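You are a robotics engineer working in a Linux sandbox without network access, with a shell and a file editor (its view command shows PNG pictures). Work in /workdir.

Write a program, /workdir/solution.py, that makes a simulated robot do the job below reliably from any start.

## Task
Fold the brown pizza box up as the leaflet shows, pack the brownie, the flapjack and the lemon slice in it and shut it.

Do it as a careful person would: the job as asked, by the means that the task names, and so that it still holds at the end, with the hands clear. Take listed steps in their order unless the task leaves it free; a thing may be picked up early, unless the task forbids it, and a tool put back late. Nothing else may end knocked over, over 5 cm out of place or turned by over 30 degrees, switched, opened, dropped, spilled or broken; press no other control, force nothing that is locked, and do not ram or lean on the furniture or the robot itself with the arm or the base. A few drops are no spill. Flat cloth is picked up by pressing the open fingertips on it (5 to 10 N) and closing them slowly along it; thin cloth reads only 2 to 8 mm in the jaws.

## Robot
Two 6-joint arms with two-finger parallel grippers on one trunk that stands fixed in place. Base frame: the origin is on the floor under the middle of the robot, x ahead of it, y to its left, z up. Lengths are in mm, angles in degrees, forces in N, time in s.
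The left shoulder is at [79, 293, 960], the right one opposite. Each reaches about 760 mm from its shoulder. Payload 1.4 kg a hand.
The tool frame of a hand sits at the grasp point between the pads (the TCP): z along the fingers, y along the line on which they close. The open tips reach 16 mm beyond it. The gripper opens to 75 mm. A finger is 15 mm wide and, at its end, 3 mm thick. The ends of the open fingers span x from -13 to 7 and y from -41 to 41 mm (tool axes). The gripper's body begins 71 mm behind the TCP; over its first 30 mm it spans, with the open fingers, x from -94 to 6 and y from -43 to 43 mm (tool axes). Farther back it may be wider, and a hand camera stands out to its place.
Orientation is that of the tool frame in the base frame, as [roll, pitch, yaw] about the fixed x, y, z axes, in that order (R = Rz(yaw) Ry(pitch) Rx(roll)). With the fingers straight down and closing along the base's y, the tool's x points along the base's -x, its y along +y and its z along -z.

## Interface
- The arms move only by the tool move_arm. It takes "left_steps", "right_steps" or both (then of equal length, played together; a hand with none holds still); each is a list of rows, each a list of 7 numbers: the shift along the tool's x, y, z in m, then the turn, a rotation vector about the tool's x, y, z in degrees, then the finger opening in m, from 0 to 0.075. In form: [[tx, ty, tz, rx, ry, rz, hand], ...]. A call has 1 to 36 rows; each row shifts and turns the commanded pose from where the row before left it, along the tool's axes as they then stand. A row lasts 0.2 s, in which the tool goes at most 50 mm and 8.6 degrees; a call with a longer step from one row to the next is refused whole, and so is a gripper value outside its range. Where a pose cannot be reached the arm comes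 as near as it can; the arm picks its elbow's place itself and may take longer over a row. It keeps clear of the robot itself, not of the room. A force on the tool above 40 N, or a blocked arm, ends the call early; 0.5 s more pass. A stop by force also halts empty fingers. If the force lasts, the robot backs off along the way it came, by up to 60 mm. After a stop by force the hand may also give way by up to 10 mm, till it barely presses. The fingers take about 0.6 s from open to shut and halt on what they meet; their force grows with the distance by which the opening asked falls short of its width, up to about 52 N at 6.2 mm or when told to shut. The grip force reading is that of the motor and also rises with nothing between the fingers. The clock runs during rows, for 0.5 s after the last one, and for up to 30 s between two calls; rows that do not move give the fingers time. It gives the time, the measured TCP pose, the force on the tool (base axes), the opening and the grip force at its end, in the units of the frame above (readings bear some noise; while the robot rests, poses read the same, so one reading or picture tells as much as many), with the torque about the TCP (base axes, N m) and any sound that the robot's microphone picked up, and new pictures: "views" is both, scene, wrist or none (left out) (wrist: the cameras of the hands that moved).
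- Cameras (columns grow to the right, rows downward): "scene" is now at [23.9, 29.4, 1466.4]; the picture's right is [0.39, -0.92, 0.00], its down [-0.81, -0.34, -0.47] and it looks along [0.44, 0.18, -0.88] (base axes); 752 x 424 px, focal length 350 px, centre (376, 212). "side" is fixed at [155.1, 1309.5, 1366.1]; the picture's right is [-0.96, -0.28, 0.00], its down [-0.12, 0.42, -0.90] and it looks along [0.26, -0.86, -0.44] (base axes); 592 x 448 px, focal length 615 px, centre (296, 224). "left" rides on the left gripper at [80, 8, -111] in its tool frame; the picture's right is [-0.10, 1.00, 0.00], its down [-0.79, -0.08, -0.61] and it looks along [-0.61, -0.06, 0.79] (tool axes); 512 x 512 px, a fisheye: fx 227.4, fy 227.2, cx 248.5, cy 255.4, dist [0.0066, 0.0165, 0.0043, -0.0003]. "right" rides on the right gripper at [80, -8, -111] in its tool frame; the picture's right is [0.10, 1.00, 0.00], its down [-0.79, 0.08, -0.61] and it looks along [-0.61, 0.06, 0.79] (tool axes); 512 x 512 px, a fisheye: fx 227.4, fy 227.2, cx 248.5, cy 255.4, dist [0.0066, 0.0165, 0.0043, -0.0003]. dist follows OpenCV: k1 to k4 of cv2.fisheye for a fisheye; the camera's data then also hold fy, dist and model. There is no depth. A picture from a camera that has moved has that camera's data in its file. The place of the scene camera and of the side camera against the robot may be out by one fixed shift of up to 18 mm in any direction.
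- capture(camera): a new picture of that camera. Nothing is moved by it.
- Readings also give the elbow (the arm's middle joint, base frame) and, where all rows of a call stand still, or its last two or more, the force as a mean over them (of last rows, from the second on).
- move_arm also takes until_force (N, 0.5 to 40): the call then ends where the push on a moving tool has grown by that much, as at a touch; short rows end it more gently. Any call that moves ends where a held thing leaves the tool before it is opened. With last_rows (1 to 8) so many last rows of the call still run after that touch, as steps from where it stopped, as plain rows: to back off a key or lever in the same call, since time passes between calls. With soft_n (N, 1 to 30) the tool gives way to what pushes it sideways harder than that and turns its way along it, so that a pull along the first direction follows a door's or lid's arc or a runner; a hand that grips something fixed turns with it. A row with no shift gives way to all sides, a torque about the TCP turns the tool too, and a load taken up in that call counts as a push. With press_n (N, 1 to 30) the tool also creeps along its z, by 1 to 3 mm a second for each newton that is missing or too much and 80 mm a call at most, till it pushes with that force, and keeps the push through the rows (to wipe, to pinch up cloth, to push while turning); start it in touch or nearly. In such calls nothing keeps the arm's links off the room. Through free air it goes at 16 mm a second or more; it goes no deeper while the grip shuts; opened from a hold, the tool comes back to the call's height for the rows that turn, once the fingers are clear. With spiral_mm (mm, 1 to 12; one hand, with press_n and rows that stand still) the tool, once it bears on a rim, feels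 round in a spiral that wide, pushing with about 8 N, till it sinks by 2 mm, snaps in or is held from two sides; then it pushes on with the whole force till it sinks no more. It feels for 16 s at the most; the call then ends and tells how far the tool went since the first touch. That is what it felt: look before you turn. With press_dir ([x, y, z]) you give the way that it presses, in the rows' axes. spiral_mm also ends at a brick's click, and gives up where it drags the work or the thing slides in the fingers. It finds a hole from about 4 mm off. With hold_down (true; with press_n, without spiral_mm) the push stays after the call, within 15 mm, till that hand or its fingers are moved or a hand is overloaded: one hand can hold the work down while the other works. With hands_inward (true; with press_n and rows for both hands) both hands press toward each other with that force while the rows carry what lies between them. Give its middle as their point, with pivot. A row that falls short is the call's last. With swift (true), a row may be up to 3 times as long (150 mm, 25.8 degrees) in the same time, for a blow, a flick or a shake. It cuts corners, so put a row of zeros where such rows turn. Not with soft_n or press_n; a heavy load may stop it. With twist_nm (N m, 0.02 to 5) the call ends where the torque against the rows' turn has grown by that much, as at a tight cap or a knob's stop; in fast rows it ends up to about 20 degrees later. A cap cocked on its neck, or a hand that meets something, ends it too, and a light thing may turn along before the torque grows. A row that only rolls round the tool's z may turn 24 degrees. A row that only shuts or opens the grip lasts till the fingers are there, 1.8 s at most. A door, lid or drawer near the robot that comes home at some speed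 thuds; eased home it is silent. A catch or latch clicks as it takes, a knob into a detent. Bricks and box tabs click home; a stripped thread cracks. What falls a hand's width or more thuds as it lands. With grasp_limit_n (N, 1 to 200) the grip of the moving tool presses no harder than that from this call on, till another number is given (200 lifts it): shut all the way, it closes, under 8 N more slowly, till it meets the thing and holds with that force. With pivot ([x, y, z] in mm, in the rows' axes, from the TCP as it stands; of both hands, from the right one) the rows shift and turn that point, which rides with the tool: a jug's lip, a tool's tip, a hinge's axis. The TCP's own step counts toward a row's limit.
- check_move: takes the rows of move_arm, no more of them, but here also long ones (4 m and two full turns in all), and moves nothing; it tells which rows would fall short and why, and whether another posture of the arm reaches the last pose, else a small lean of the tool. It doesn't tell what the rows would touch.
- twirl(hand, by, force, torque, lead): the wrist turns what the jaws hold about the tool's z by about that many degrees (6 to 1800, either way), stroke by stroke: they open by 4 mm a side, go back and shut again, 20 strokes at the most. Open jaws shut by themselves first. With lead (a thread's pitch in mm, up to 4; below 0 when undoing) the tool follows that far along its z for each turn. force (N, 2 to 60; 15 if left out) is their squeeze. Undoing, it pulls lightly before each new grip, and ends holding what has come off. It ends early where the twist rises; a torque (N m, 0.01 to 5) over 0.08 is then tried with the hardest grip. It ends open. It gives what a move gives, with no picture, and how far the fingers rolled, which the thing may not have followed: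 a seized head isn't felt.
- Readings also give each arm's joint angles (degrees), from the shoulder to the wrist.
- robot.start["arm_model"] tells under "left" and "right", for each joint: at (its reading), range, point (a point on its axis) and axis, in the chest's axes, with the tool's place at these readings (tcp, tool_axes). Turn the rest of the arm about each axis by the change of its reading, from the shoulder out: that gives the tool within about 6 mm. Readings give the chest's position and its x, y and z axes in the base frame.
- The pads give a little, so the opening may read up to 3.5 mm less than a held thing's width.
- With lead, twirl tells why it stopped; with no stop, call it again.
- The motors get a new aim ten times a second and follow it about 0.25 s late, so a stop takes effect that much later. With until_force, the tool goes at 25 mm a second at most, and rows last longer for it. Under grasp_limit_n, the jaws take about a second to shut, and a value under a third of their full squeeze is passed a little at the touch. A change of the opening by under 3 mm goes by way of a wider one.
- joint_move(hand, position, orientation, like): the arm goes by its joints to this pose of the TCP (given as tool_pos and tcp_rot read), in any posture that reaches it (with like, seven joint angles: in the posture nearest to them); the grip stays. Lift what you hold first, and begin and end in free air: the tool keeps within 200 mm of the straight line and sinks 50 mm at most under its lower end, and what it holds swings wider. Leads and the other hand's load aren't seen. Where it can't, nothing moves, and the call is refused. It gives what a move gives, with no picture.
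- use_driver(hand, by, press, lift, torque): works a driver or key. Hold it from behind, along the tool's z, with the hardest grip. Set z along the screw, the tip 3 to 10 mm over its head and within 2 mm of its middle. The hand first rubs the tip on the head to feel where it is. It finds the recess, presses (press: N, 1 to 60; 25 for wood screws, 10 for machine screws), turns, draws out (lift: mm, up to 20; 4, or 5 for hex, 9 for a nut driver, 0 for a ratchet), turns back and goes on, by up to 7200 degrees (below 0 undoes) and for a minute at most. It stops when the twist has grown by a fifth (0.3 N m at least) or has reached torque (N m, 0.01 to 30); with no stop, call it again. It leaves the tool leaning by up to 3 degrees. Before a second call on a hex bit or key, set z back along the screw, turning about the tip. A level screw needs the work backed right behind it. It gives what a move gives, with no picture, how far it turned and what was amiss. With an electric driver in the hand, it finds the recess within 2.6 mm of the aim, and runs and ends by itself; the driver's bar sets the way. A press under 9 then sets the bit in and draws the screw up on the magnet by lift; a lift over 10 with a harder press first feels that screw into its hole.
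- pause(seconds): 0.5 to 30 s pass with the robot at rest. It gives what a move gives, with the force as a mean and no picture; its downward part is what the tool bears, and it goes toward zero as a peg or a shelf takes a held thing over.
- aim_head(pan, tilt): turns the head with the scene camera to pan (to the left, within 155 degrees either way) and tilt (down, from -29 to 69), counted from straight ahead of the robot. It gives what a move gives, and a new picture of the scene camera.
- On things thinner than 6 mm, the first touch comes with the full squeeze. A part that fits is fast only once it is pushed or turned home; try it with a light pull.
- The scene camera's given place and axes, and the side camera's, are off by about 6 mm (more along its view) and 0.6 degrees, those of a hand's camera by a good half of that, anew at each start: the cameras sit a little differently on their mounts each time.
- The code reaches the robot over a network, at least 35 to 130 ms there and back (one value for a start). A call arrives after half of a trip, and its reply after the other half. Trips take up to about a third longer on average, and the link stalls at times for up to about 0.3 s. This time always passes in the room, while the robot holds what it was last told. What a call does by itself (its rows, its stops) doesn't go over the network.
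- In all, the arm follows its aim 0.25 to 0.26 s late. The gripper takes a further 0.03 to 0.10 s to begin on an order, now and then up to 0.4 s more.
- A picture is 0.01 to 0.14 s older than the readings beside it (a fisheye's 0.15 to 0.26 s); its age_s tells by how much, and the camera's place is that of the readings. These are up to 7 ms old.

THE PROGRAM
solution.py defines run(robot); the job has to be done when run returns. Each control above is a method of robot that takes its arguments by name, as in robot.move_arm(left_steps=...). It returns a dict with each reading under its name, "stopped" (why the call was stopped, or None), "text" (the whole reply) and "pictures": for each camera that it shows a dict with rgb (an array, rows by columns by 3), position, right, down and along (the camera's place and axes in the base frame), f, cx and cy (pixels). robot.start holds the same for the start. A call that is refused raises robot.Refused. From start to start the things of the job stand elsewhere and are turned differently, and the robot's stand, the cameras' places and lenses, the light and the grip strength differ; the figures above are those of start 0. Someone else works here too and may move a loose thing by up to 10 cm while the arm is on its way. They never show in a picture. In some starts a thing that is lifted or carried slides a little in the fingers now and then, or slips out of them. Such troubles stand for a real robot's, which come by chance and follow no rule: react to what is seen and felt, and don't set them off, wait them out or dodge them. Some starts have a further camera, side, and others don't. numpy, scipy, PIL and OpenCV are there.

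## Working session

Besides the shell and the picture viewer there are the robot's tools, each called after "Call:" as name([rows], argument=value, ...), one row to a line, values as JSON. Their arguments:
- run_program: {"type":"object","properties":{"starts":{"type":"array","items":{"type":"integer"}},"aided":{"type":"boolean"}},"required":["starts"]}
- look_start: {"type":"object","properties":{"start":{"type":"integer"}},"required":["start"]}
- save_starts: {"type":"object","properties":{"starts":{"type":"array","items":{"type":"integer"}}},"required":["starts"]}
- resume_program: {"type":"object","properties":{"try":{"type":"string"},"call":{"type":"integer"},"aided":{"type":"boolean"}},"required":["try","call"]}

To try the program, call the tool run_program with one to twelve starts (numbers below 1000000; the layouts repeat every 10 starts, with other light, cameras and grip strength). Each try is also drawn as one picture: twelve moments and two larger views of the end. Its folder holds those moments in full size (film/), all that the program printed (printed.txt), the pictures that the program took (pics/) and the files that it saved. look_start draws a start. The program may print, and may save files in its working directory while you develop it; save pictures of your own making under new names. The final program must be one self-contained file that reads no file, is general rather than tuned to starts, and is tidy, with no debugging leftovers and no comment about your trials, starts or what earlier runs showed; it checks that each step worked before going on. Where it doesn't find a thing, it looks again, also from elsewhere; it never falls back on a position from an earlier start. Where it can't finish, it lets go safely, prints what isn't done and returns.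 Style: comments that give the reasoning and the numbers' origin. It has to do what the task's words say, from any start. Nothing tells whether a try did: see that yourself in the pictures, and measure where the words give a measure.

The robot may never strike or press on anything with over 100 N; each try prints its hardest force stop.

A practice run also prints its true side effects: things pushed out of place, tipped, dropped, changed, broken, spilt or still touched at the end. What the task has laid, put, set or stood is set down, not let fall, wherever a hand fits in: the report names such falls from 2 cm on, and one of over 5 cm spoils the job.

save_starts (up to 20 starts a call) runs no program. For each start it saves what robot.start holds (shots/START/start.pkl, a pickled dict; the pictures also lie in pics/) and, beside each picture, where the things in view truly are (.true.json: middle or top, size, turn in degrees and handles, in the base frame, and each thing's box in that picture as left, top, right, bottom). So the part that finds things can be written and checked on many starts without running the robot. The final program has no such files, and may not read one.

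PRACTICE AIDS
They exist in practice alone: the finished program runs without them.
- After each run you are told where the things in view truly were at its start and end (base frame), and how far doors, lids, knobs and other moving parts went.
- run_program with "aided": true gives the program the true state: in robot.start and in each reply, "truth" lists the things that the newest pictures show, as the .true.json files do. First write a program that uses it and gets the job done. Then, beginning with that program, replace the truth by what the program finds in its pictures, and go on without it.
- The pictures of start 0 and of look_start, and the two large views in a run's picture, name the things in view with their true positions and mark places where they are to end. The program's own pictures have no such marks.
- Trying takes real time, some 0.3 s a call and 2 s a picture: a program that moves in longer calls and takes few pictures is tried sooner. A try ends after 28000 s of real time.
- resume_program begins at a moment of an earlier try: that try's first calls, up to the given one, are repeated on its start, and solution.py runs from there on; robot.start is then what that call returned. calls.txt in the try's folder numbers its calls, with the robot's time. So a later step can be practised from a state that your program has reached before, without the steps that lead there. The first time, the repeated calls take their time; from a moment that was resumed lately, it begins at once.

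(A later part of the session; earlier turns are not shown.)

```bash
cd /workdir && cat mkfinal && ./mkfinal && python3 /tmp/lint.py; wc solution.py; diff solution.py solution_090.py | head -150
```

```text
#!/bin/bash
cd /workdir/dev; cat a_core.py b_box.py c_see.py d_job0.py f_fold.py g_lid.py h_cake.py i_run.py | grep -v '#D$' > ../solution.py
cd ..; python3 -m py_compile solution.py && (python3 -m pyflakes solution.py 2>/dev/null; wc -l solution.py; grep -nE 'LOG|show\(|where\(self|fingers\(self|mark\(|keep\(|versus|gauge' solution.py)
2317 solution.py
181:        q = q + self.way * (PLAY + np.where(self.way > 0, self.drag[1], self.drag[0]))
630:        fitting = (inner > WARM) & np.where(self.clear[:, None], inner - outer > 0.15, outer > WARM)
no doc: vec unit cosd sind R poses poses park rolled
  never by name crease along;  never by name refine reaches;  never by name scan least;  never by name shadow grow;  never by name search others;  never by name fold_axes flip;  never by name cake_axes lean;  never by name patch width;  never by name patch length;  never by name pose q;  never by name __init__ floor;  never by name fit_box unsure;  never by name insist tries;  never by name way under;  never by name graspable spare;  never by name graspable room;
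lines 2318 {120: 41, 130: 0, 140: 0, 150: 0}
  2317  17134 124800 solution.py
1564d1563
<     home = False         # whether the lid has been felt to be right down
1752,1754c1751
<         """The left fingers get behind the lid and push it up and over, to 35 degrees short of shut. A lid that has
<         sprung open again is already bent, and bent any more its wings would land on the back ears. So that one is
<         pushed 15 mm from its crease, at less than half the lever, till the wall is upright."""
---
>         """The left fingers get behind the lid and push it up and over, to 35 degrees short of shut."""
1756,1757d1752
<         start = vec(box.angles['back'], box.angles['lid'])
<         bent = start[1] > 30
1759,1761c1754,1756
<         def behind(state, force=0.0, **more):
<             reach = 15 if bent else np.interp(sum(state), (95, 125), (158, 95))
<             return self.behind_lid(*state, reach, force=force * (2.4 if bent else 1), **more)
---
>         def behind(state, **more):
>             return self.behind_lid(*state, np.interp(sum(state), (95, 125), (158, 95)), **more)
>         start = vec(box.angles['back'], box.angles['lid'])
1771,1777c1766
<         if bent:
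<             self.move(left=[behind(state, force=2.0, speed=5) for state in np.linspace(half, (90, start[1]), 7)[1:]])
<             self.move(left=self.behind_lid(90, 55, 95, force=2.0, speed=10))
<         else:
<             self.move(left=[behind(state, force=2.0) for state in np.linspace(half, (90, 55), 7)[1:]])
<         if np.linalg.norm(self.miss('left')) > 30:
<             raise Failed('the lid does not come over')
---
>         self.move(left=[behind(state, force=2.0) for state in np.linspace(half, (90, 55), 7)[1:]])
1827,1838d1815
<     def press_lid(self):
<         """If the box slides during the tuck, the lower finger lands on the front wall and the lid stays ajar. So the shut
<         fingers press it once more, 40 mm behind its edge, and feel it go down to its stop, 2 degrees below level."""
<         R = fold_axes(self.box, 'back', 15, -1, -20)
<         now, down = (box.point('lid', 0, 333 - 40, -FACE)[0] for box in (self.box, self.box.moved(back=90, lid=92)))
<         self.move(right=[Way(now + 70 * UP, R, 0, free=True), Way(now + 10 * UP, R, speed=15)])
<         self.move(right=[Way(down, R, push=-3 * UP, speed=4), Way(down, R, push=-7 * UP)], rest=10)
<         self.home = abs(self.miss('right')[2]) < 7
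<         self.move(right=[Way(down, R), Way(down + 90 * UP, R, speed=12), self.park_way('right')])
<         if not self.home:
<             raise Failed('the fingers did not feel the lid at its stop')
< 
1842,1845c1819
<             self.home = False
<             if self.slope() > 160:      # the flap, 46 mm deep, has reached the wall
<                 return self.press_lid()
<             if self.slope() > 110:
---
>             if self.slope() > 100:
1847d1820
<             self.box.angles['flap'] = min(self.box.angles['flap'], 76)      # what it springs back to after a tuck
1856,1857c1829,1830
<             return self.home and self.slope() > 175 and self.box.sure > 0.75
<         self.insist('shutting the lid', done, step, lambda: self.look_at_lid('lid'))
---
>             return self.slope() > 172 and self.box.sure > 0.75
>         self.insist('shutting the lid', done, step, lambda: self.look_at_lid('lid'), 3)
```

```bash
cd /workdir && cp solution.py solution_094.py && rm -rf dev_bak_094 && cp -r dev dev_bak_094 && sed -n 1740,1865p solution.py; grep -n "AJAR" solution.py
```

```text
                if not folded():
                    fold()
            self.insist("folding the lid's " + name[:4], lambda: folded() and self.lid_stands(), step, lambda: look(name))
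            self.box.angles[name] = rests      # surer than the picture, which shows it nearly edge-on

    def stop_way(self, tilt, z, gap, off=0.0):
        """The right hand with its outer finger against the front wall, or so far `off` it."""
        box = self.box
        R = fold_axes(box, 'back', tilt, -1, -18)
        return Way(box.at(-10, -98 - off, z) + gap / 2 * turn(box.R[:, 0] * tilt) @ box.R[:, 1], R, gap)

    def lower_lid(self):
        """The left fingers get behind the lid and push it up and over, to 35 degrees short of shut. A lid that has
        sprung open again is already bent, and bent any more its wings would land on the back ears. So that one is
        pushed 15 mm from its crease, at less than half the lever, till the wall is upright."""
        box, stop, Y = self.box, self.stop_way, self.box.R[:, 1]
        start = vec(box.angles['back'], box.angles['lid'])
        bent = start[1] > 30

        def behind(state, force=0.0, **more):
            reach = 15 if bent else np.interp(sum(state), (95, 125), (158, 95))
            return self.behind_lid(*state, reach, force=force * (2.4 if bent else 1), **more)
        # The lid's crease gives a sixth of what the wall's does.
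        # Beyond a slope of 112 degrees the flap would meet the right hand.
        half = start + vec(1, 1 / 6) * min(90 - start[0], (112 - start.sum()) * 6 / 7)
        first = behind(start, off=25)
        self.move(left=[self.high_way(*(first.p + 50 * Y)[:2], 0), Way(first.p + 45 * Y + 35 * UP, first.R, free=True), first])
        self.move(left=[behind(state, force=min((state[0] - start[0]) / 10, 1.7)) for state in np.linspace(start, half, 10)])
        # The right hand turns out of the lid's way about its outer finger, which stays as a stop.
        self.holding = False
        self.move(right=[stop(0, 27, 30), stop(5, 42, 36), stop(25, 44, 36), stop(48, 44, 36)])
        if bent:
            self.move(left=[behind(state, force=2.0, speed=5) for state in np.linspace(half, (90, start[1]), 7)[1:]])
            self.move(left=self.behind_lid(90, 55, 95, force=2.0, speed=10))
        else:
            self.move(left=[behind(state, force=2.0) for state in np.linspace(half, (90, 55), 7)[1:]])
        if np.linalg.norm(self.miss('left')) > 30:
            raise Failed('the lid does not come over')

    def tuck(self):
        """The flap would land on the front wall, so the right fingers bend it under and lead it in."""
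        box, stop = self.box, self.stop_way
        X, Y = box.R[:, 0], box.R[:, 1]
        right = self.arms['right']

        def astride(lid, flap, **more):
            """The right fingers astride the lid's front edge: one on the lid, one on the flap."""
            now = box.moved(back=90, lid=lid, flap=flap)
            upper = now.point('lid', 0, 333 - 30, -FACE - 1)[0]
            lower = now.point('flap', 0, 333 + 34, -FACE - 1)[0]
            return Way((upper + lower) / 2, frame(-np.cross(X, upper - lower), -X) @ turn((0, -22, 0)),
                       np.linalg.norm(upper - lower), **more)
        self.move(right=[stop(48, 48, 36, 20), stop(45, 70, 50, 70)])
        self.move(left=self.behind_lid(90, 60, 95, force=2.2))
        flap = box.angles['flap']
        w = astride(63, flap)
        self.move(right=[Way(w.p - 45 * w.R[:, 2] - 40 * Y, w.R, w.gap), Way(w.p - 30 * w.R[:, 2], w.R)])
        self.settle('right', within=2)
        self.move(right=astride(63, flap, speed=8, push=-1.2 * UP))
        # The right hand has the lid now. The left one goes behind the back wall, so that the box cannot slide away.
        p, R = self.arms['left'].aim
        fence, F = box.at(0, 96.6 + FACE + 7, 25), fold_axes(box, 'back', -5, -1, -10)
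        self.move(left=[Way(p + 30 * UP, R), Way(fence + 30 * Y + 70 * UP, F), Way(fence + 20 * Y, F),
                        Way(fence, F, speed=6, push=-Y)])
        fence, push, brace = self.arms['left'].pose()[0], -1.2 * UP, -Y
        # The flap is bent under till its edge is inside the front wall, and the lid comes down after it.
        # At each step both hands' pushes are corrected by what they have missed.
        steps = [(63, t) for t in np.linspace(flap, 118, 7)[1:]]
        steps += [(63, 118), (67, 118), (71, 116), (75, 113), (78, 110), (80, 108)]
        for lid, t in steps:
            self.move(right=astride(lid, t, push=push, speed=6), left=Way(fence, F, push=brace - (push @ Y) * Y))
            push = push - 0.7 * right.force_for(self.miss('right'))
            push = push * min(1, 13 / np.linalg.norm(push))
            brace = brace - 0.5 * self.arms['left'].force_for(self.miss('left'))
        # The lower finger steps back; the upper one pushes the lid home.
        w = astride(81, 108)
        tip = w.p + w.gap / 2 * w.R[:, 1] * np.sign(w.R[:, 1] @ Y)
        R = fold_axes(box, 'back', 15, -1, -20)
        off = 28 * R[:, 1] * np.sign(R[:, 1] @ Y)
        self.move(right=Way(tip - off, R, 56, push=-3 * UP, speed=6), left=Way(fence, F, push=-2 * Y))
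        tip[2] = TABLE + 56
        self.move(right=[Way(tip - off, R, push=-4 * UP, speed=6), Way(tip - off, R, push=-8 * UP)])
        self.call('pause', seconds=10)
        self.move(left=[Way(fence + 15 * Y, F), Way(fence + 25 * Y + 100 * UP, F)])
        self.move(right=[Way(tip - off, R), Way(tip - off + 100 * UP, R, speed=10)])
        box.angles.update(back=90, lid=90, flap=90)

    def press_lid(self):
        """If the box slides during the tuck, the lower finger lands on the front wall and the lid stays ajar. So the shut
        fingers press it once more, 40 mm behind its edge, and feel it go down to its stop, 2 degrees below level."""
        R = fold_axes(self.box, 'back', 15, -1, -20)
        now, down = (box.point('lid', 0, 333 - 40, -FACE)[0] for box in (self.box, self.box.moved(back=90, lid=92)))
        self.move(right=[Way(now + 70 * UP, R, 0, free=True), Way(now + 10 * UP, R, speed=15)])
        self.move(right=[Way(down, R, push=-3 * UP, speed=4), Way(down, R, push=-7 * UP)], rest=10)
        self.home = abs(self.miss('right')[2]) < 7
        self.move(right=[Way(down, R), Way(down + 90 * UP, R, speed=12), self.park_way('right')])
        if not self.home:
            raise Failed('the fingers did not feel the lid at its stop')

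    def shut(self):
        """Leaflet step 8. The wings and the flap go inside the walls, whose friction then keeps the lid down."""
        def step():
            self.home = False
            if self.slope() > 160:      # the flap, 46 mm deep, has reached the wall
                return self.press_lid()
            if self.slope() > 110:
                raise Failed('the lid is stuck half shut')
            self.box.angles['flap'] = min(self.box.angles['flap'], 76)      # what it springs back to after a tuck
            self.take_wall(27)
            self.carry(max(420, self.edge + 105), 90, 5)
            self.look_at_lid()
            self.lower_lid()
            self.tuck()
            self.park(*HANDS)

        def done():
            return self.home and self.slope() > 175 and self.box.sure > 0.75
        self.insist('shutting the lid', done, step, lambda: self.look_at_lid('lid'))


# ---------------------------------------------------------------- the cakes

GRASP = 8          # the fingers' ends above a cake's underside: the arm may be 4 mm off
LEAN = 10          # more, and the fingers' sloping backs would meet the far wall inside the box
OFF = 12           # for the same reason a cake is held so far from its middle, toward the camera
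PACK_PLACE = (420, 15, 22)      # in the right hand's reach, with its front toward the cakes
```

Call:
run_program(starts=[500,501,502,503,504,505,506,507,508,509,510,518])

```text
start 500: the program ran to its end; ended at 1104 s after 475 calls; force stops 0; side effects: none; picture: runs/094_start500/film.png
truly, at the start (base frame, mm): brown pizza box middle [458.0, 228.0, 741.0], turned -4.0 degrees; brownie middle [405.0, -169.0, 750.0], turned -7.0 degrees; brown pizza box inside top [458.0, 230.0, 743.0], turned -4.0 degrees; flapjack middle [408.0, -67.0, 750.0], turned -80.0 degrees; lemon slice middle [685.0, -143.0, 750.0], turned 64.0 degrees; brown pizza box left side middle [340.0, 236.0, 741.0], turned to 0.0 degrees (shut 90.0, open 0.0); brown pizza box left front ear middle [332.0, 114.0, 741.0], turned to -0.0 degrees (shut 90.0, open 0.0); brown pizza box front wall middle [450.0, 105.0, 741.0], turned to -0.0 degrees (shut 90.0, open 0.0); brown pizza box wall top middle [448.0, 75.0, 741.0], turned to -0.0 degrees (shut 90.0, open 0.0); brown pizza box inner wall middle [446.0, 46.0, 741.0], turned to -0.0 degrees (shut 90.0, open 0.0); brown pizza box left back ear middle [349.0, 358.0, 741.0], turned to 0.0 degrees (shut 90.0, open 0.0); brown pizza box back wall middle [466.0, 351.0, 741.0], turned to -0.0 degrees (shut 90.0, open 0.0); brown pizza box right side middle [576.0, 220.0, 741.0], turned to 0.0 degrees (shut 90.0, open 0.0); brown pizza box right front ear middle [567.0, 98.0, 741.0], turned to -0.0 degrees (shut 90.0, open 0.0); brown pizza box right back ear middle [584.0, 342.0, 741.0], turned to 0.0 degrees (shut 90.0, open 0.0); brown pizza box left lid wing middle [367.0, 480.0, 741.0], turned to 0.0 degrees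 (shut 90.0, open 0.0)
truly, at the end (base frame, mm): brown pizza box middle [415.0, 89.0, 741.0], turned 6.0 degrees; brownie middle [399.0, 150.0, 753.0], turned 3.0 degrees; brown pizza box inside top [414.0, 90.0, 743.0], turned 6.0 degrees; flapjack middle [405.0, 109.0, 753.0], turned -178.0 degrees; lemon slice middle [407.0, 49.0, 753.0], turned 6.0 degrees; brown pizza box left back ear middle [343.0, 175.0, 768.0], turned to 89.6 degrees (shut 90.0, open 0.0); brown pizza box back wall middle [404.0, 185.0, 768.0], turned to 89.4 degrees (shut 90.0, open 0.0); brown pizza box right back ear middle [467.0, 188.0, 768.0], turned to 89.6 degrees (shut 90.0, open 0.0); brown pizza box lid middle [414.0, 94.0, 791.0], turned to 92.7 degrees (shut 90.0, open 0.0); brown pizza box left lid wing middle [328.0, 82.0, 770.0], turned to 89.6 degrees (shut 90.0, open 0.0); brown pizza box left side middle [323.0, 79.0, 768.0], turned to 89.5 degrees (shut 90.0, open 0.0); brown pizza box right lid wing middle [501.0, 101.0, 770.0], turned to 89.1 degrees (shut 90.0, open 0.0); brown pizza box right side middle [506.0, 99.0, 768.0], turned to 89.5 degrees (shut 90.0, open 0.0); brown pizza box wall top middle [425.0, -4.0, 795.0], turned to 81.1 degrees (shut 90.0, open 0.0); brown pizza box left front ear middle [363.0, -11.0, 768.0], turned to 89.6 degrees (shut 90.0, open 0.0); brown pizza box lid flap middle [424.0, 3.0, 766.0], turned to 87.4 degrees (shut 90.0, open 0.0)
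truly, parts that move: brown pizza box left side turns from 90 (shut) to 0 (open) degrees: 0 at the start, 0 to 144.7 on the way, 89.5 at the end; brown pizza box left front ear turns from 90 (shut) to 0 (open) degrees: -0 at the start, -23.6 to 151.9 on the way, 89.6 at the end; brown pizza box front wall turns from 90 (shut) to 0 (open) degrees: -0 at the start, -0.1 to 90.6 on the way, 89.5 at the end; brown pizza box wall top turns from 90 (shut) to 0 (open) degrees: -0 at the start, -0.2 to 98.1 on the way, 81.1 at the end; brown pizza box inner wall turns from 90 (shut) to 0 (open) degrees: -0 at the start, -0 to 109.1 on the way, 98.1 at the end; brown pizza box left back ear turns from 90 (shut) to 0 (open) degrees: 0 at the start, -23.5 to 149.6 on the way, 89.6 at the end; brown pizza box back wall turns from 90 (shut) to 0 (open) degrees: -0 at the start, -1 to 90.5 on the way, 89.4 at the end; brown pizza box right side turns from 90 (shut) to 0 (open) degrees: 0 at the start, 0 to 141.2 on the way, 89.5 at the end
The box is folded, packed and shut.

start 501: the program ran to its end; ended at 1061 s after 477 calls; force stops 0; side effects: none; picture: runs/094_start501/film.png
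truly, at the start (base frame, mm): brown pizza box middle [496.0, 136.0, 741.0], turned 2.0 degrees; brownie middle [418.0, -224.0, 750.0], turned 92.0 degrees; brown pizza box inside top [496.0, 137.0, 743.0], turned 2.0 degrees; flapjack middle [545.0, -190.0, 750.0], turned 36.0 degrees; lemon slice middle [711.0, -198.0, 750.0], turned 18.0 degrees; brown pizza box left side middle [378.0, 132.0, 741.0], turned to 0.0 degrees (shut 90.0, open 0.0); brown pizza box left front ear middle [381.0, 10.0, 741.0], turned to -0.0 degrees (shut 90.0, open 0.0); brown pizza box left back ear middle [374.0, 255.0, 741.0], turned to 0.0 degrees (shut 90.0, open 0.0); brown pizza box front wall middle [499.0, 13.0, 741.0], turned to -0.0 degrees (shut 90.0, open 0.0); brown pizza box wall top middle [500.0, -17.0, 741.0], turned to -0.0 degrees (shut 90.0, open 0.0); brown pizza box inner wall middle [501.0, -47.0, 741.0], turned to -0.0 degrees (shut 90.0, open 0.0); brown pizza box back wall middle [492.0, 259.0, 741.0], turned to -0.0 degrees (shut 90.0, open 0.0); brown pizza box left lid wing middle [381.0, 377.0, 741.0], turned to 0.0 degrees (shut 90.0, open 0.0); brown pizza box right side middle [614.0, 139.0, 741.0], turned to 0.0 degrees (shut 90.0, open 0.0); brown pizza box right front ear middle [617.0, 17.0, 741.0], turned to -0.0 degrees (shut 90.0, open 0.0); brown pizza box lid middle [489.0, 377.0, 741.0], turned to 0.0 degrees (shut 90.0, open 0.0)
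truly, at the end (base frame, mm): brown pizza box middle [444.0, 89.0, 741.0], turned 5.0 degrees; brownie middle [432.0, 147.0, 753.0], turned 2.0 degrees; brown pizza box inside top [444.0, 90.0, 743.0], turned 5.0 degrees; flapjack middle [435.0, 107.0, 753.0], turned 2.0 degrees; lemon slice middle [437.0, 49.0, 753.0], turned 5.0 degrees; brown pizza box left back ear middle [374.0, 176.0, 768.0], turned to 90.7 degrees (shut 90.0, open 0.0); brown pizza box back wall middle [436.0, 186.0, 768.0], turned to 88.8 degrees (shut 90.0, open 0.0); brown pizza box lid middle [444.0, 95.0, 791.0], turned to 93.2 degrees (shut 90.0, open 0.0); brown pizza box right back ear middle [499.0, 187.0, 768.0], turned to 89.5 degrees (shut 90.0, open 0.0); brown pizza box left lid wing middle [357.0, 85.0, 770.0], turned to 90.0 degrees (shut 90.0, open 0.0); brown pizza box left side middle [353.0, 81.0, 768.0], turned to 89.6 degrees (shut 90.0, open 0.0); brown pizza box right lid wing middle [531.0, 100.0, 770.0], turned to 88.9 degrees (shut 90.0, open 0.0); brown pizza box right side middle [536.0, 97.0, 768.0], turned to 89.5 degrees (shut 90.0, open 0.0); brown pizza box wall top middle [452.0, -4.0, 795.0], turned to 79.3 degrees (shut 90.0, open 0.0); brown pizza box left front ear middle [390.0, -10.0, 768.0], turned to 89.6 degrees (shut 90.0, open 0.0); brown pizza box lid flap middle [452.0, 3.0, 766.0], turned to 86.8 degrees (shut 90.0, open 0.0)
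truly, parts that move: brown pizza box left side turns from 90 (shut) to 0 (open) degrees: 0 at the start, 0 to 142.5 on the way, 89.6 at the end; brown pizza box left front ear turns from 90 (shut) to 0 (open) degrees: -0 at the start, -17.5 to 153.6 on the way, 89.6 at the end; brown pizza box left back ear turns from 90 (shut) to 0 (open) degrees: 0 at the start, -17.4 to 159 on the way, 90.7 at the end; brown pizza box front wall turns from 90 (shut) to 0 (open) degrees: -0 at the start, -0.5 to 90.7 on the way, 89.6 at the end; brown pizza box wall top turns from 90 (shut) to 0 (open) degrees: -0 at the start, -0.3 to 97.6 on the way, 79.3 at the end; brown pizza box inner wall turns from 90 (shut) to 0 (open) degrees: -0 at the start, -0 to 110 on the way, 99.8 at the end; brown pizza box back wall turns from 90 (shut) to 0 (open) degrees: -0 at the start, -2.5 to 90.5 on the way, 88.8 at the end; brown pizza box left lid wing turns from 90 (shut) to 0 (open) degrees: 0 at the start, -0.1 to 151.8 on the way, 90 at the end
packing the flapjack: the flapjack has been moved
The box is folded, packed and shut.

start 502: the program ran to its end; ended at 1116 s after 475 calls; force stops 0; side effects: none; picture: runs/094_start502/film.png
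truly, at the start (base frame, mm): brown pizza box middle [497.0, 46.0, 741.0], turned 17.0 degrees; brownie middle [374.0, -317.0, 750.0], turned 42.0 degrees; brown pizza box inside top [497.0, 48.0, 743.0], turned 17.0 degrees; flapjack middle [518.0, -269.0, 750.0], turned 28.0 degrees; lemon slice middle [666.0, -298.0, 750.0], turned 90.0 degrees; brown pizza box left back ear middle [349.0, 129.0, 741.0], turned to 0.0 degrees (shut 90.0, open 0.0); brown pizza box left side middle [384.0, 12.0, 741.0], turned to 0.0 degrees (shut 90.0, open 0.0); brown pizza box left lid wing middle [324.0, 249.0, 741.0], turned to 0.0 degrees (shut 90.0, open 0.0); brown pizza box left front ear middle [420.0, -105.0, 741.0], turned to -0.0 degrees (shut 90.0, open 0.0); brown pizza box back wall middle [462.0, 164.0, 741.0], turned to -0.0 degrees (shut 90.0, open 0.0); brown pizza box lid middle [428.0, 277.0, 741.0], turned to 0.0 degrees (shut 90.0, open 0.0); brown pizza box front wall middle [533.0, -72.0, 741.0], turned to -0.0 degrees (shut 90.0, open 0.0); brown pizza box wall top middle [541.0, -101.0, 741.0], turned to -0.0 degrees (shut 90.0, open 0.0); brown pizza box inner wall middle [550.0, -129.0, 741.0], turned to -0.0 degrees (shut 90.0, open 0.0); brown pizza box right back ear middle [575.0, 197.0, 741.0], turned to 0.0 degrees (shut 90.0, open 0.0); brown pizza box right side middle [611.0, 80.0, 741.0], turned to 0.0 degrees (shut 90.0, open 0.0)
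truly, at the end (base frame, mm): brown pizza box middle [425.0, 82.0, 741.0], turned 5.0 degrees; brownie middle [418.0, 99.0, 753.0], turned 0.0 degrees; brown pizza box inside top [425.0, 84.0, 743.0], turned 5.0 degrees; flapjack middle [408.0, 142.0, 753.0], turned 2.0 degrees; lemon slice middle [415.0, 44.0, 753.0], turned 4.0 degrees; brown pizza box left back ear middle [355.0, 170.0, 768.0], turned to 90.2 degrees (shut 90.0, open 0.0); brown pizza box back wall middle [417.0, 180.0, 768.0], turned to 87.8 degrees (shut 90.0, open 0.0); brown pizza box right back ear middle [479.0, 180.0, 768.0], turned to 89.5 degrees (shut 90.0, open 0.0); brown pizza box lid middle [424.0, 89.0, 791.0], turned to 94.2 degrees (shut 90.0, open 0.0); brown pizza box left lid wing middle [337.0, 80.0, 770.0], turned to 89.4 degrees (shut 90.0, open 0.0); brown pizza box left side middle [333.0, 75.0, 768.0], turned to 89.6 degrees (shut 90.0, open 0.0); brown pizza box right lid wing middle [511.0, 93.0, 770.0], turned to 89.8 degrees (shut 90.0, open 0.0); brown pizza box right side middle [516.0, 89.0, 768.0], turned to 89.6 degrees (shut 90.0, open 0.0); brown pizza box wall top middle [432.0, -11.0, 795.0], turned to 83.9 degrees (shut 90.0, open 0.0); brown pizza box left front ear middle [370.0, -16.0, 768.0], turned to 89.6 degrees (shut 90.0, open 0.0); brown pizza box lid flap middle [431.0, -3.0, 766.0], turned to 85.6 degrees (shut 90.0, open 0.0)
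truly, parts that move: brown pizza box left back ear turns from 90 (shut) to 0 (open) degrees: 0 at the start, -24 to 160 on the way, 90.2 at the end; brown pizza box left side turns from 90 (shut) to 0 (open) degrees: 0 at the start, 0 to 144.9 on the way, 89.6 at the end; brown pizza box left lid wing turns from 90 (shut) to 0 (open) degrees: 0 at the start, -0.5 to 150.7 on the way, 89.4 at the end; brown pizza box left front ear turns from 90 (shut) to 0 (open) degrees: -0 at the start, -24 to 149.4 on the way, 89.6 at the end; brown pizza box back wall turns from 90 (shut) to 0 (open) degrees: -0 at the start, -0.7 to 90.5 on the way, 87.8 at the end; brown pizza box lid turns from 90 (shut) to 0 (open) degrees: 0 at the start, -1.2 to 94.2 on the way, 94.2 at the end; brown pizza box front wall turns from 90 (shut) to 0 (open) degrees: -0 at the start, -0.8 to 90.5 on the way, 89.5 at the end; brown pizza box wall top turns from 90 (shut) to 0 (open) degrees: -0 at the start, -0.3 to 97.1 on the way, 83.9 at the end
packing the brownie: the brownie has been moved
The box is folded, packed and shut.

start 503: the program ran to its end; ended at 1167 s after 533 calls; force stops 1, the hardest at 40 N; side effects: none; picture: runs/094_start503/film.png
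truly, at the start (base frame, mm): brown pizza box middle [457.0, 71.0, 741.0], turned 22.0 degrees; brownie middle [300.0, -272.0, 750.0], turned 165.0 degrees; brown pizza box inside top [456.0, 73.0, 743.0], turned 22.0 degrees; flapjack middle [467.0, -188.0, 750.0], turned -166.0 degrees; lemon slice middle [460.0, -303.0, 750.0], turned -168.0 degrees; brown pizza box left back ear middle [301.0, 140.0, 741.0], turned to 0.0 degrees (shut 90.0, open 0.0); brown pizza box left side middle [348.0, 26.0, 741.0], turned to 0.0 degrees (shut 90.0, open 0.0); brown pizza box back wall middle [410.0, 185.0, 741.0], turned to -0.0 degrees (shut 90.0, open 0.0); brown pizza box left lid wing middle [264.0, 257.0, 741.0], turned to 0.0 degrees (shut 90.0, open 0.0); brown pizza box left front ear middle [394.0, -87.0, 741.0], turned to -0.0 degrees (shut 90.0, open 0.0); brown pizza box lid middle [365.0, 294.0, 741.0], turned to 0.0 degrees (shut 90.0, open 0.0); brown pizza box front wall middle [504.0, -43.0, 741.0], turned to -0.0 degrees (shut 90.0, open 0.0); brown pizza box right back ear middle [520.0, 230.0, 741.0], turned to 0.0 degrees (shut 90.0, open 0.0); brown pizza box right side middle [566.0, 116.0, 741.0], turned to 0.0 degrees (shut 90.0, open 0.0); brown pizza box wall top middle [515.0, -70.0, 741.0], turned to -0.0 degrees (shut 90.0, open 0.0); brown pizza box right lid wing middle [464.0, 339.0, 741.0], turned to 0.0 degrees (shut 90.0, open 0.0)
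truly, at the end (base frame, mm): brown pizza box middle [428.0, 73.0, 741.0], turned 4.0 degrees; brownie middle [426.0, 34.0, 753.0], turned -177.0 degrees; brown pizza box inside top [428.0, 75.0, 743.0], turned 4.0 degrees; flapjack middle [414.0, 136.0, 753.0], turned 180.0 degrees; lemon slice middle [424.0, 93.0, 753.0], turned 179.0 degrees; brown pizza box left back ear middle [359.0, 163.0, 768.0], turned to 89.6 degrees (shut 90.0, open 0.0); brown pizza box back wall middle [421.0, 170.0, 768.0], turned to 88.9 degrees (shut 90.0, open 0.0); brown pizza box right back ear middle [484.0, 171.0, 768.0], turned to 89.5 degrees (shut 90.0, open 0.0); brown pizza box lid middle [427.0, 79.0, 791.0], turned to 93.1 degrees (shut 90.0, open 0.0); brown pizza box left lid wing middle [340.0, 71.0, 770.0], turned to 88.4 degrees (shut 90.0, open 0.0); brown pizza box left side middle [336.0, 68.0, 768.0], turned to 89.5 degrees (shut 90.0, open 0.0); brown pizza box right lid wing middle [514.0, 82.0, 770.0], turned to 89.4 degrees (shut 90.0, open 0.0); brown pizza box right side middle [519.0, 79.0, 768.0], turned to 89.5 degrees (shut 90.0, open 0.0); brown pizza box wall top middle [434.0, -20.0, 795.0], turned to 80.1 degrees (shut 90.0, open 0.0); brown pizza box left front ear middle [371.0, -24.0, 768.0], turned to 89.6 degrees (shut 90.0, open 0.0); brown pizza box lid flap middle [433.0, -12.0, 766.0], turned to 86.9 degrees (shut 90.0, open 0.0)
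truly, parts that move: brown pizza box left back ear turns from 90 (shut) to 0 (open) degrees: 0 at the start, -20.6 to 157.3 on the way, 89.6 at the end; brown pizza box left side turns from 90 (shut) to 0 (open) degrees: 0 at the start, 0 to 143.7 on the way, 89.5 at the end; brown pizza box back wall turns from 90 (shut) to 0 (open) degrees: -0 at the start, -1.4 to 90.5 on the way, 88.9 at the end; brown pizza box left lid wing turns from 90 (shut) to 0 (open) degrees: 0 at the start, -1.2 to 151.4 on the way, 88.4 at the end; brown pizza box left front ear turns from 90 (shut) to 0 (open) degrees: -0 at the start, -20.7 to 148.4 on the way, 89.6 at the end; brown pizza box lid turns from 90 (shut) to 0 (open) degrees: 0 at the start, -1.4 to 93.1 on the way, 93.1 at the end; brown pizza box front wall turns from 90 (shut) to 0 (open) degrees: -0 at the start, -0.1 to 90.7 on the way, 89.6 at the end; brown pizza box right back ear turns from 90 (shut) to 0 (open) degrees: 0 at the start, -14.3 to 142.3 on the way, 89.5 at the end
find the box: the hand cameras do not find the flat box
sliding the box: a move was cut short: stopped in row 13 (right hand): the force on the tool passed its limit at 40 N (the readings are from after the stop); the commanded pose is now the measured one
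packing the lemon slice: a move was cut short: stopped in row 8 (right hand): the held thing left the tool; the commanded pose is now the measured one
The box is folded, packed and shut.

start 504: the program ran to its end; ended at 1023 s after 457 calls; force stops 0; side effects: none; picture: runs/094_start504/film.png
truly, at the start (base frame, mm): brown pizza box middle [389.0, 133.0, 741.0], turned -11.0 degrees; brownie middle [327.0, -165.0, 750.0], turned 137.0 degrees; brown pizza box inside top [389.0, 135.0, 743.0], turned -11.0 degrees; flapjack middle [475.0, -177.0, 750.0], turned 128.0 degrees; lemon slice middle [594.0, -144.0, 750.0], turned 126.0 degrees; brown pizza box left side middle [273.0, 156.0, 741.0], turned to 0.0 degrees (shut 90.0, open 0.0); brown pizza box back wall middle [412.0, 254.0, 741.0], turned to -0.0 degrees (shut 90.0, open 0.0); brown pizza box left back ear middle [296.0, 276.0, 741.0], turned to 0.0 degrees (shut 90.0, open 0.0); brown pizza box right side middle [505.0, 110.0, 741.0], turned to 0.0 degrees (shut 90.0, open 0.0); brown pizza box front wall middle [365.0, 12.0, 741.0], turned to -0.0 degrees (shut 90.0, open 0.0); brown pizza box left front ear middle [249.0, 35.0, 741.0], turned to -0.0 degrees (shut 90.0, open 0.0); brown pizza box right back ear middle [528.0, 230.0, 741.0], turned to 0.0 degrees (shut 90.0, open 0.0); brown pizza box wall top middle [359.0, -17.0, 741.0], turned to -0.0 degrees (shut 90.0, open 0.0); brown pizza box lid middle [435.0, 370.0, 741.0], turned to 0.0 degrees (shut 90.0, open 0.0); brown pizza box left lid wing middle [330.0, 394.0, 741.0], turned to 0.0 degrees (shut 90.0, open 0.0); brown pizza box inner wall middle [353.0, -46.0, 741.0], turned to -0.0 degrees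 (shut 90.0, open 0.0)
truly, at the end (base frame, mm): brown pizza box middle [422.0, 76.0, 741.0], turned 4.0 degrees; brownie middle [416.0, 97.0, 753.0], turned 179.0 degrees; brown pizza box inside top [422.0, 78.0, 743.0], turned 4.0 degrees; flapjack middle [412.0, 139.0, 753.0], turned -179.0 degrees; lemon slice middle [413.0, 36.0, 753.0], turned -175.0 degrees; brown pizza box left back ear middle [353.0, 165.0, 768.0], turned to 89.6 degrees (shut 90.0, open 0.0); brown pizza box back wall middle [415.0, 173.0, 768.0], turned to 89.2 degrees (shut 90.0, open 0.0); brown pizza box right back ear middle [477.0, 174.0, 768.0], turned to 89.6 degrees (shut 90.0, open 0.0); brown pizza box lid middle [421.0, 82.0, 791.0], turned to 92.9 degrees (shut 90.0, open 0.0); brown pizza box left lid wing middle [334.0, 73.0, 770.0], turned to 89.3 degrees (shut 90.0, open 0.0); brown pizza box left side middle [330.0, 70.0, 768.0], turned to 89.5 degrees (shut 90.0, open 0.0); brown pizza box right lid wing middle [508.0, 85.0, 770.0], turned to 89.5 degrees (shut 90.0, open 0.0); brown pizza box right side middle [513.0, 83.0, 768.0], turned to 89.5 degrees (shut 90.0, open 0.0); brown pizza box wall top middle [428.0, -17.0, 795.0], turned to 81.7 degrees (shut 90.0, open 0.0); brown pizza box left front ear middle [366.0, -22.0, 768.0], turned to 89.6 degrees (shut 90.0, open 0.0); brown pizza box lid flap middle [428.0, -9.0, 766.0], turned to 87.2 degrees (shut 90.0, open 0.0)
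truly, parts that move: brown pizza box left side turns from 90 (shut) to 0 (open) degrees: 0 at the start, 0 to 144.8 on the way, 89.5 at the end; brown pizza box back wall turns from 90 (shut) to 0 (open) degrees: -0 at the start, -0.8 to 90.5 on the way, 89.2 at the end; brown pizza box left back ear turns from 90 (shut) to 0 (open) degrees: 0 at the start, -23.8 to 155.2 on the way, 89.6 at the end; brown pizza box right side turns from 90 (shut) to 0 (open) degrees: 0 at the start, 0 to 141.6 on the way, 89.5 at the end; brown pizza box front wall turns from 90 (shut) to 0 (open) degrees: -0 at the start, -0 to 90.7 on the way, 89.5 at the end; brown pizza box left front ear turns from 90 (shut) to 0 (open) degrees: -0 at the start, -23.9 to 141.3 on the way, 89.6 at the end; brown pizza box right back ear turns from 90 (shut) to 0 (open) degrees: 0 at the start, -14.3 to 149.2 on the way, 89.6 at the end; brown pizza box wall top turns from 90 (shut) to 0 (open) degrees: -0 at the start, -0.2 to 98.3 on the way, 81.7 at the end
The box is folded, packed and shut.

start 505: the program ran to its end; ended at 1137 s after 488 calls; force stops 0; side effects: none; picture: runs/094_start505/film.png
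truly, at the start (base frame, mm): brown pizza box middle [479.0, 292.0, 741.0], turned 21.0 degrees; brownie middle [408.0, -150.0, 750.0], turned -4.0 degrees; brown pizza box inside top [479.0, 294.0, 743.0], turned 21.0 degrees; flapjack middle [396.0, -24.0, 750.0], turned -55.0 degrees; lemon slice middle [528.0, -44.0, 750.0], turned 160.0 degrees; brown pizza box left side middle [369.0, 250.0, 741.0], turned to 0.0 degrees (shut 90.0, open 0.0); brown pizza box left front ear middle [413.0, 136.0, 741.0], turned to -0.0 degrees (shut 90.0, open 0.0); brown pizza box left back ear middle [325.0, 365.0, 741.0], turned to 0.0 degrees (shut 90.0, open 0.0); brown pizza box front wall middle [523.0, 177.0, 741.0], turned to -0.0 degrees (shut 90.0, open 0.0); brown pizza box back wall middle [435.0, 407.0, 741.0], turned to -0.0 degrees (shut 90.0, open 0.0); brown pizza box wall top middle [534.0, 149.0, 741.0], turned to -0.0 degrees (shut 90.0, open 0.0); brown pizza box inner wall middle [544.0, 122.0, 741.0], turned to -0.0 degrees (shut 90.0, open 0.0); brown pizza box left lid wing middle [291.0, 482.0, 741.0], turned to 0.0 degrees (shut 90.0, open 0.0); brown pizza box right side middle [590.0, 334.0, 741.0], turned to 0.0 degrees (shut 90.0, open 0.0); brown pizza box right front ear middle [633.0, 220.0, 741.0], turned to -0.0 degrees (shut 90.0, open 0.0); brown pizza box lid middle [393.0, 518.0, 741.0], turned to 0.0 degrees (shut 90.0, open 0.0)
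truly, at the end (base frame, mm): brown pizza box middle [429.0, 87.0, 741.0], turned 6.0 degrees; brownie middle [419.0, 146.0, 753.0], turned 1.0 degrees; brown pizza box inside top [429.0, 89.0, 743.0], turned 6.0 degrees; flapjack middle [425.0, 105.0, 753.0], turned -179.0 degrees; lemon slice middle [424.0, 47.0, 753.0], turned -174.0 degrees; brown pizza box left back ear middle [358.0, 174.0, 768.0], turned to 89.6 degrees (shut 90.0, open 0.0); brown pizza box back wall middle [420.0, 183.0, 768.0], turned to 89.4 degrees (shut 90.0, open 0.0); brown pizza box right back ear middle [482.0, 186.0, 768.0], turned to 89.6 degrees (shut 90.0, open 0.0); brown pizza box lid middle [429.0, 92.0, 791.0], turned to 92.7 degrees (shut 90.0, open 0.0); brown pizza box left lid wing middle [342.0, 81.0, 770.0], turned to 89.2 degrees (shut 90.0, open 0.0); brown pizza box left side middle [338.0, 78.0, 768.0], turned to 89.5 degrees (shut 90.0, open 0.0); brown pizza box right lid wing middle [516.0, 98.0, 770.0], turned to 89.8 degrees (shut 90.0, open 0.0); brown pizza box right side middle [521.0, 96.0, 768.0], turned to 89.5 degrees (shut 90.0, open 0.0); brown pizza box wall top middle [439.0, -6.0, 795.0], turned to 80.4 degrees (shut 90.0, open 0.0); brown pizza box left front ear middle [377.0, -12.0, 768.0], turned to 89.6 degrees (shut 90.0, open 0.0); brown pizza box lid flap middle [438.0, 1.0, 766.0], turned to 87.4 degrees (shut 90.0, open 0.0)
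truly, parts that move: brown pizza box left side turns from 90 (shut) to 0 (open) degrees: 0 at the start, 0 to 144.3 on the way, 89.5 at the end; brown pizza box left front ear turns from 90 (shut) to 0 (open) degrees: -0 at the start, -22.5 to 141.9 on the way, 89.6 at the end; brown pizza box left back ear turns from 90 (shut) to 0 (open) degrees: 0 at the start, -22.5 to 142.8 on the way, 89.6 at the end; brown pizza box front wall turns from 90 (shut) to 0 (open) degrees: -0 at the start, -0.2 to 90.5 on the way, 89.5 at the end; brown pizza box back wall turns from 90 (shut) to 0 (open) degrees: -0 at the start, -2.5 to 90.5 on the way, 89.4 at the end; brown pizza box wall top turns from 90 (shut) to 0 (open) degrees: -0 at the start, -0.4 to 97.6 on the way, 80.4 at the end; brown pizza box inner wall turns from 90 (shut) to 0 (open) degrees: -0 at the start, -0 to 109.7 on the way, 98.8 at the end; brown pizza box left lid wing turns from 90 (shut) to 0 (open) degrees: 0 at the start, -0.5 to 151.1 on the way, 89.2 at the end
The box is folded, packed and shut.

start 506: the program ran to its end; ended at 1038 s after 453 calls; force stops 0; side effects: none; picture: runs/094_start506/film.png
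truly, at the start (base frame, mm): brown pizza box middle [492.0, 44.0, 741.0], turned 18.0 degrees; brownie middle [371.0, -211.0, 750.0], turned 83.0 degrees; brown pizza box inside top [492.0, 46.0, 743.0], turned 18.0 degrees; flapjack middle [484.0, -273.0, 750.0], turned -77.0 degrees; lemon slice middle [611.0, -240.0, 750.0], turned 16.0 degrees; brown pizza box left back ear middle [342.0, 124.0, 741.0], turned to 0.0 degrees (shut 90.0, open 0.0); brown pizza box left side middle [380.0, 7.0, 741.0], turned to 0.0 degrees (shut 90.0, open 0.0); brown pizza box left lid wing middle [314.0, 243.0, 741.0], turned to 0.0 degrees (shut 90.0, open 0.0); brown pizza box back wall middle [454.0, 161.0, 741.0], turned to -0.0 degrees (shut 90.0, open 0.0); brown pizza box left front ear middle [418.0, -109.0, 741.0], turned to -0.0 degrees (shut 90.0, open 0.0); brown pizza box lid middle [417.0, 273.0, 741.0], turned to 0.0 degrees (shut 90.0, open 0.0); brown pizza box front wall middle [531.0, -73.0, 741.0], turned to -0.0 degrees (shut 90.0, open 0.0); brown pizza box wall top middle [540.0, -102.0, 741.0], turned to -0.0 degrees (shut 90.0, open 0.0); brown pizza box right back ear middle [567.0, 197.0, 741.0], turned to 0.0 degrees (shut 90.0, open 0.0); brown pizza box right side middle [605.0, 81.0, 741.0], turned to 0.0 degrees (shut 90.0, open 0.0); brown pizza box inner wall middle [549.0, -130.0, 741.0], turned to -0.0 degrees (shut 90.0, open 0.0)
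truly, at the end (base frame, mm): brown pizza box middle [430.0, 92.0, 741.0], turned 6.0 degrees; brownie middle [420.0, 152.0, 753.0], turned 2.0 degrees; brown pizza box inside top [430.0, 93.0, 743.0], turned 6.0 degrees; flapjack middle [421.0, 111.0, 753.0], turned 2.0 degrees; lemon slice middle [423.0, 51.0, 753.0], turned 5.0 degrees; brown pizza box left back ear middle [359.0, 178.0, 768.0], turned to 91.7 degrees (shut 90.0, open 0.0); brown pizza box back wall middle [421.0, 188.0, 768.0], turned to 89.2 degrees (shut 90.0, open 0.0); brown pizza box right back ear middle [483.0, 191.0, 768.0], turned to 89.6 degrees (shut 90.0, open 0.0); brown pizza box lid middle [430.0, 97.0, 791.0], turned to 92.9 degrees (shut 90.0, open 0.0); brown pizza box left lid wing middle [343.0, 86.0, 770.0], turned to 89.8 degrees (shut 90.0, open 0.0); brown pizza box left side middle [339.0, 83.0, 768.0], turned to 89.6 degrees (shut 90.0, open 0.0); brown pizza box right lid wing middle [517.0, 103.0, 770.0], turned to 89.3 degrees (shut 90.0, open 0.0); brown pizza box right side middle [521.0, 101.0, 768.0], turned to 89.5 degrees (shut 90.0, open 0.0); brown pizza box wall top middle [439.0, -1.0, 795.0], turned to 79.9 degrees (shut 90.0, open 0.0); brown pizza box left front ear middle [377.0, -7.0, 768.0], turned to 89.6 degrees (shut 90.0, open 0.0); brown pizza box lid flap middle [438.0, 6.0, 766.0], turned to 87.2 degrees (shut 90.0, open 0.0)
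truly, parts that move: brown pizza box left back ear turns from 90 (shut) to 0 (open) degrees: 0 at the start, -20.1 to 159.8 on the way, 91.7 at the end; brown pizza box left side turns from 90 (shut) to 0 (open) degrees: 0 at the start, 0 to 143.5 on the way, 89.6 at the end; brown pizza box left lid wing turns from 90 (shut) to 0 (open) degrees: 0 at the start, -0.4 to 153.7 on the way, 89.8 at the end; brown pizza box back wall turns from 90 (shut) to 0 (open) degrees: -0 at the start, -0.8 to 90.5 on the way, 89.2 at the end; brown pizza box left front ear turns from 90 (shut) to 0 (open) degrees: -0 at the start, -20.1 to 152.7 on the way, 89.6 at the end; brown pizza box lid turns from 90 (shut) to 0 (open) degrees: 0 at the start, -1.3 to 92.9 on the way, 92.9 at the end; brown pizza box front wall turns from 90 (shut) to 0 (open) degrees: -0 at the start, -0.1 to 90.8 on the way, 89.6 at the end; brown pizza box wall top turns from 90 (shut) to 0 (open) degrees: -0 at the start, -0.3 to 96.9 on the way, 79.9 at the end
The box is folded, packed and shut.

start 507: the program ran to its end; ended at 1108 s after 491 calls; force stops 0; side effects: none; picture: runs/094_start507/film.png
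truly, at the start (base frame, mm): brown pizza box middle [444.0, 280.0, 741.0], turned 12.0 degrees; brownie middle [331.0, -145.0, 750.0], turned -84.0 degrees; brown pizza box inside top [444.0, 282.0, 743.0], turned 12.0 degrees; flapjack middle [580.0, -145.0, 750.0], turned -82.0 degrees; lemon slice middle [432.0, -47.0, 750.0], turned 159.0 degrees; brown pizza box left side middle [329.0, 255.0, 741.0], turned to 0.0 degrees (shut 90.0, open 0.0); brown pizza box left front ear middle [355.0, 136.0, 741.0], turned to -0.0 degrees (shut 90.0, open 0.0); brown pizza box left back ear middle [303.0, 375.0, 741.0], turned to 0.0 degrees (shut 90.0, open 0.0); brown pizza box front wall middle [470.0, 160.0, 741.0], turned to -0.0 degrees (shut 90.0, open 0.0); brown pizza box back wall middle [419.0, 401.0, 741.0], turned to -0.0 degrees (shut 90.0, open 0.0); brown pizza box wall top middle [476.0, 130.0, 741.0], turned to -0.0 degrees (shut 90.0, open 0.0); brown pizza box inner wall middle [483.0, 102.0, 741.0], turned to -0.0 degrees (shut 90.0, open 0.0); brown pizza box left lid wing middle [288.0, 497.0, 741.0], turned to 0.0 degrees (shut 90.0, open 0.0); brown pizza box right side middle [560.0, 305.0, 741.0], turned to 0.0 degrees (shut 90.0, open 0.0); brown pizza box right front ear middle [585.0, 185.0, 741.0], turned to -0.0 degrees (shut 90.0, open 0.0); brown pizza box lid middle [394.0, 516.0, 741.0], turned to 0.0 degrees (shut 90.0, open 0.0)
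truly, at the end (base frame, mm): brown pizza box middle [415.0, 86.0, 741.0], turned 5.0 degrees; brownie middle [411.0, 108.0, 753.0], turned -178.0 degrees; brown pizza box inside top [415.0, 87.0, 743.0], turned 5.0 degrees; flapjack middle [409.0, 49.0, 753.0], turned -174.0 degrees; lemon slice middle [409.0, 150.0, 753.0], turned -180.0 degrees; brown pizza box left back ear middle [345.0, 173.0, 768.0], turned to 89.5 degrees (shut 90.0, open 0.0); brown pizza box back wall middle [407.0, 182.0, 768.0], turned to 88.9 degrees (shut 90.0, open 0.0); brown pizza box right back ear middle [469.0, 184.0, 768.0], turned to 89.5 degrees (shut 90.0, open 0.0); brown pizza box lid middle [415.0, 92.0, 791.0], turned to 93.1 degrees (shut 90.0, open 0.0); brown pizza box left lid wing middle [328.0, 81.0, 770.0], turned to 89.6 degrees (shut 90.0, open 0.0); brown pizza box left side middle [324.0, 77.0, 768.0], turned to 89.5 degrees (shut 90.0, open 0.0); brown pizza box right lid wing middle [502.0, 97.0, 770.0], turned to 89.2 degrees (shut 90.0, open 0.0); brown pizza box right side middle [507.0, 94.0, 768.0], turned to 89.5 degrees (shut 90.0, open 0.0); brown pizza box wall top middle [424.0, -8.0, 795.0], turned to 78.8 degrees (shut 90.0, open 0.0); brown pizza box left front ear middle [362.0, -13.0, 768.0], turned to 89.6 degrees (shut 90.0, open 0.0); brown pizza box lid flap middle [423.0, 0.0, 766.0], turned to 86.9 degrees (shut 90.0, open 0.0)
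truly, parts that move: brown pizza box left side turns from 90 (shut) to 0 (open) degrees: 0 at the start, 0 to 144.6 on the way, 89.5 at the end; brown pizza box left front ear turns from 90 (shut) to 0 (open) degrees: -0 at the start, -23.1 to 146.8 on the way, 89.6 at the end; brown pizza box left back ear turns from 90 (shut) to 0 (open) degrees: 0 at the start, -23.1 to 156.7 on the way, 89.5 at the end; brown pizza box front wall turns from 90 (shut) to 0 (open) degrees: -0 at the start, -0.3 to 90.6 on the way, 89.6 at the end; brown pizza box back wall turns from 90 (shut) to 0 (open) degrees: -0 at the start, -2.4 to 90.5 on the way, 88.9 at the end; brown pizza box wall top turns from 90 (shut) to 0 (open) degrees: -0 at the start, -0.2 to 97.2 on the way, 78.8 at the end; brown pizza box inner wall turns from 90 (shut) to 0 (open) degrees: -0 at the start, -0 to 110.9 on the way, 100.2 at the end; brown pizza box left lid wing turns from 90 (shut) to 0 (open) degrees: 0 at the start, -0.4 to 152.2 on the way, 89.6 at the end
The box is folded, packed and shut.

start 508: the program ran to its end; ended at 1116 s after 501 calls; force stops 0; side effects: none; picture: runs/094_start508/film.png
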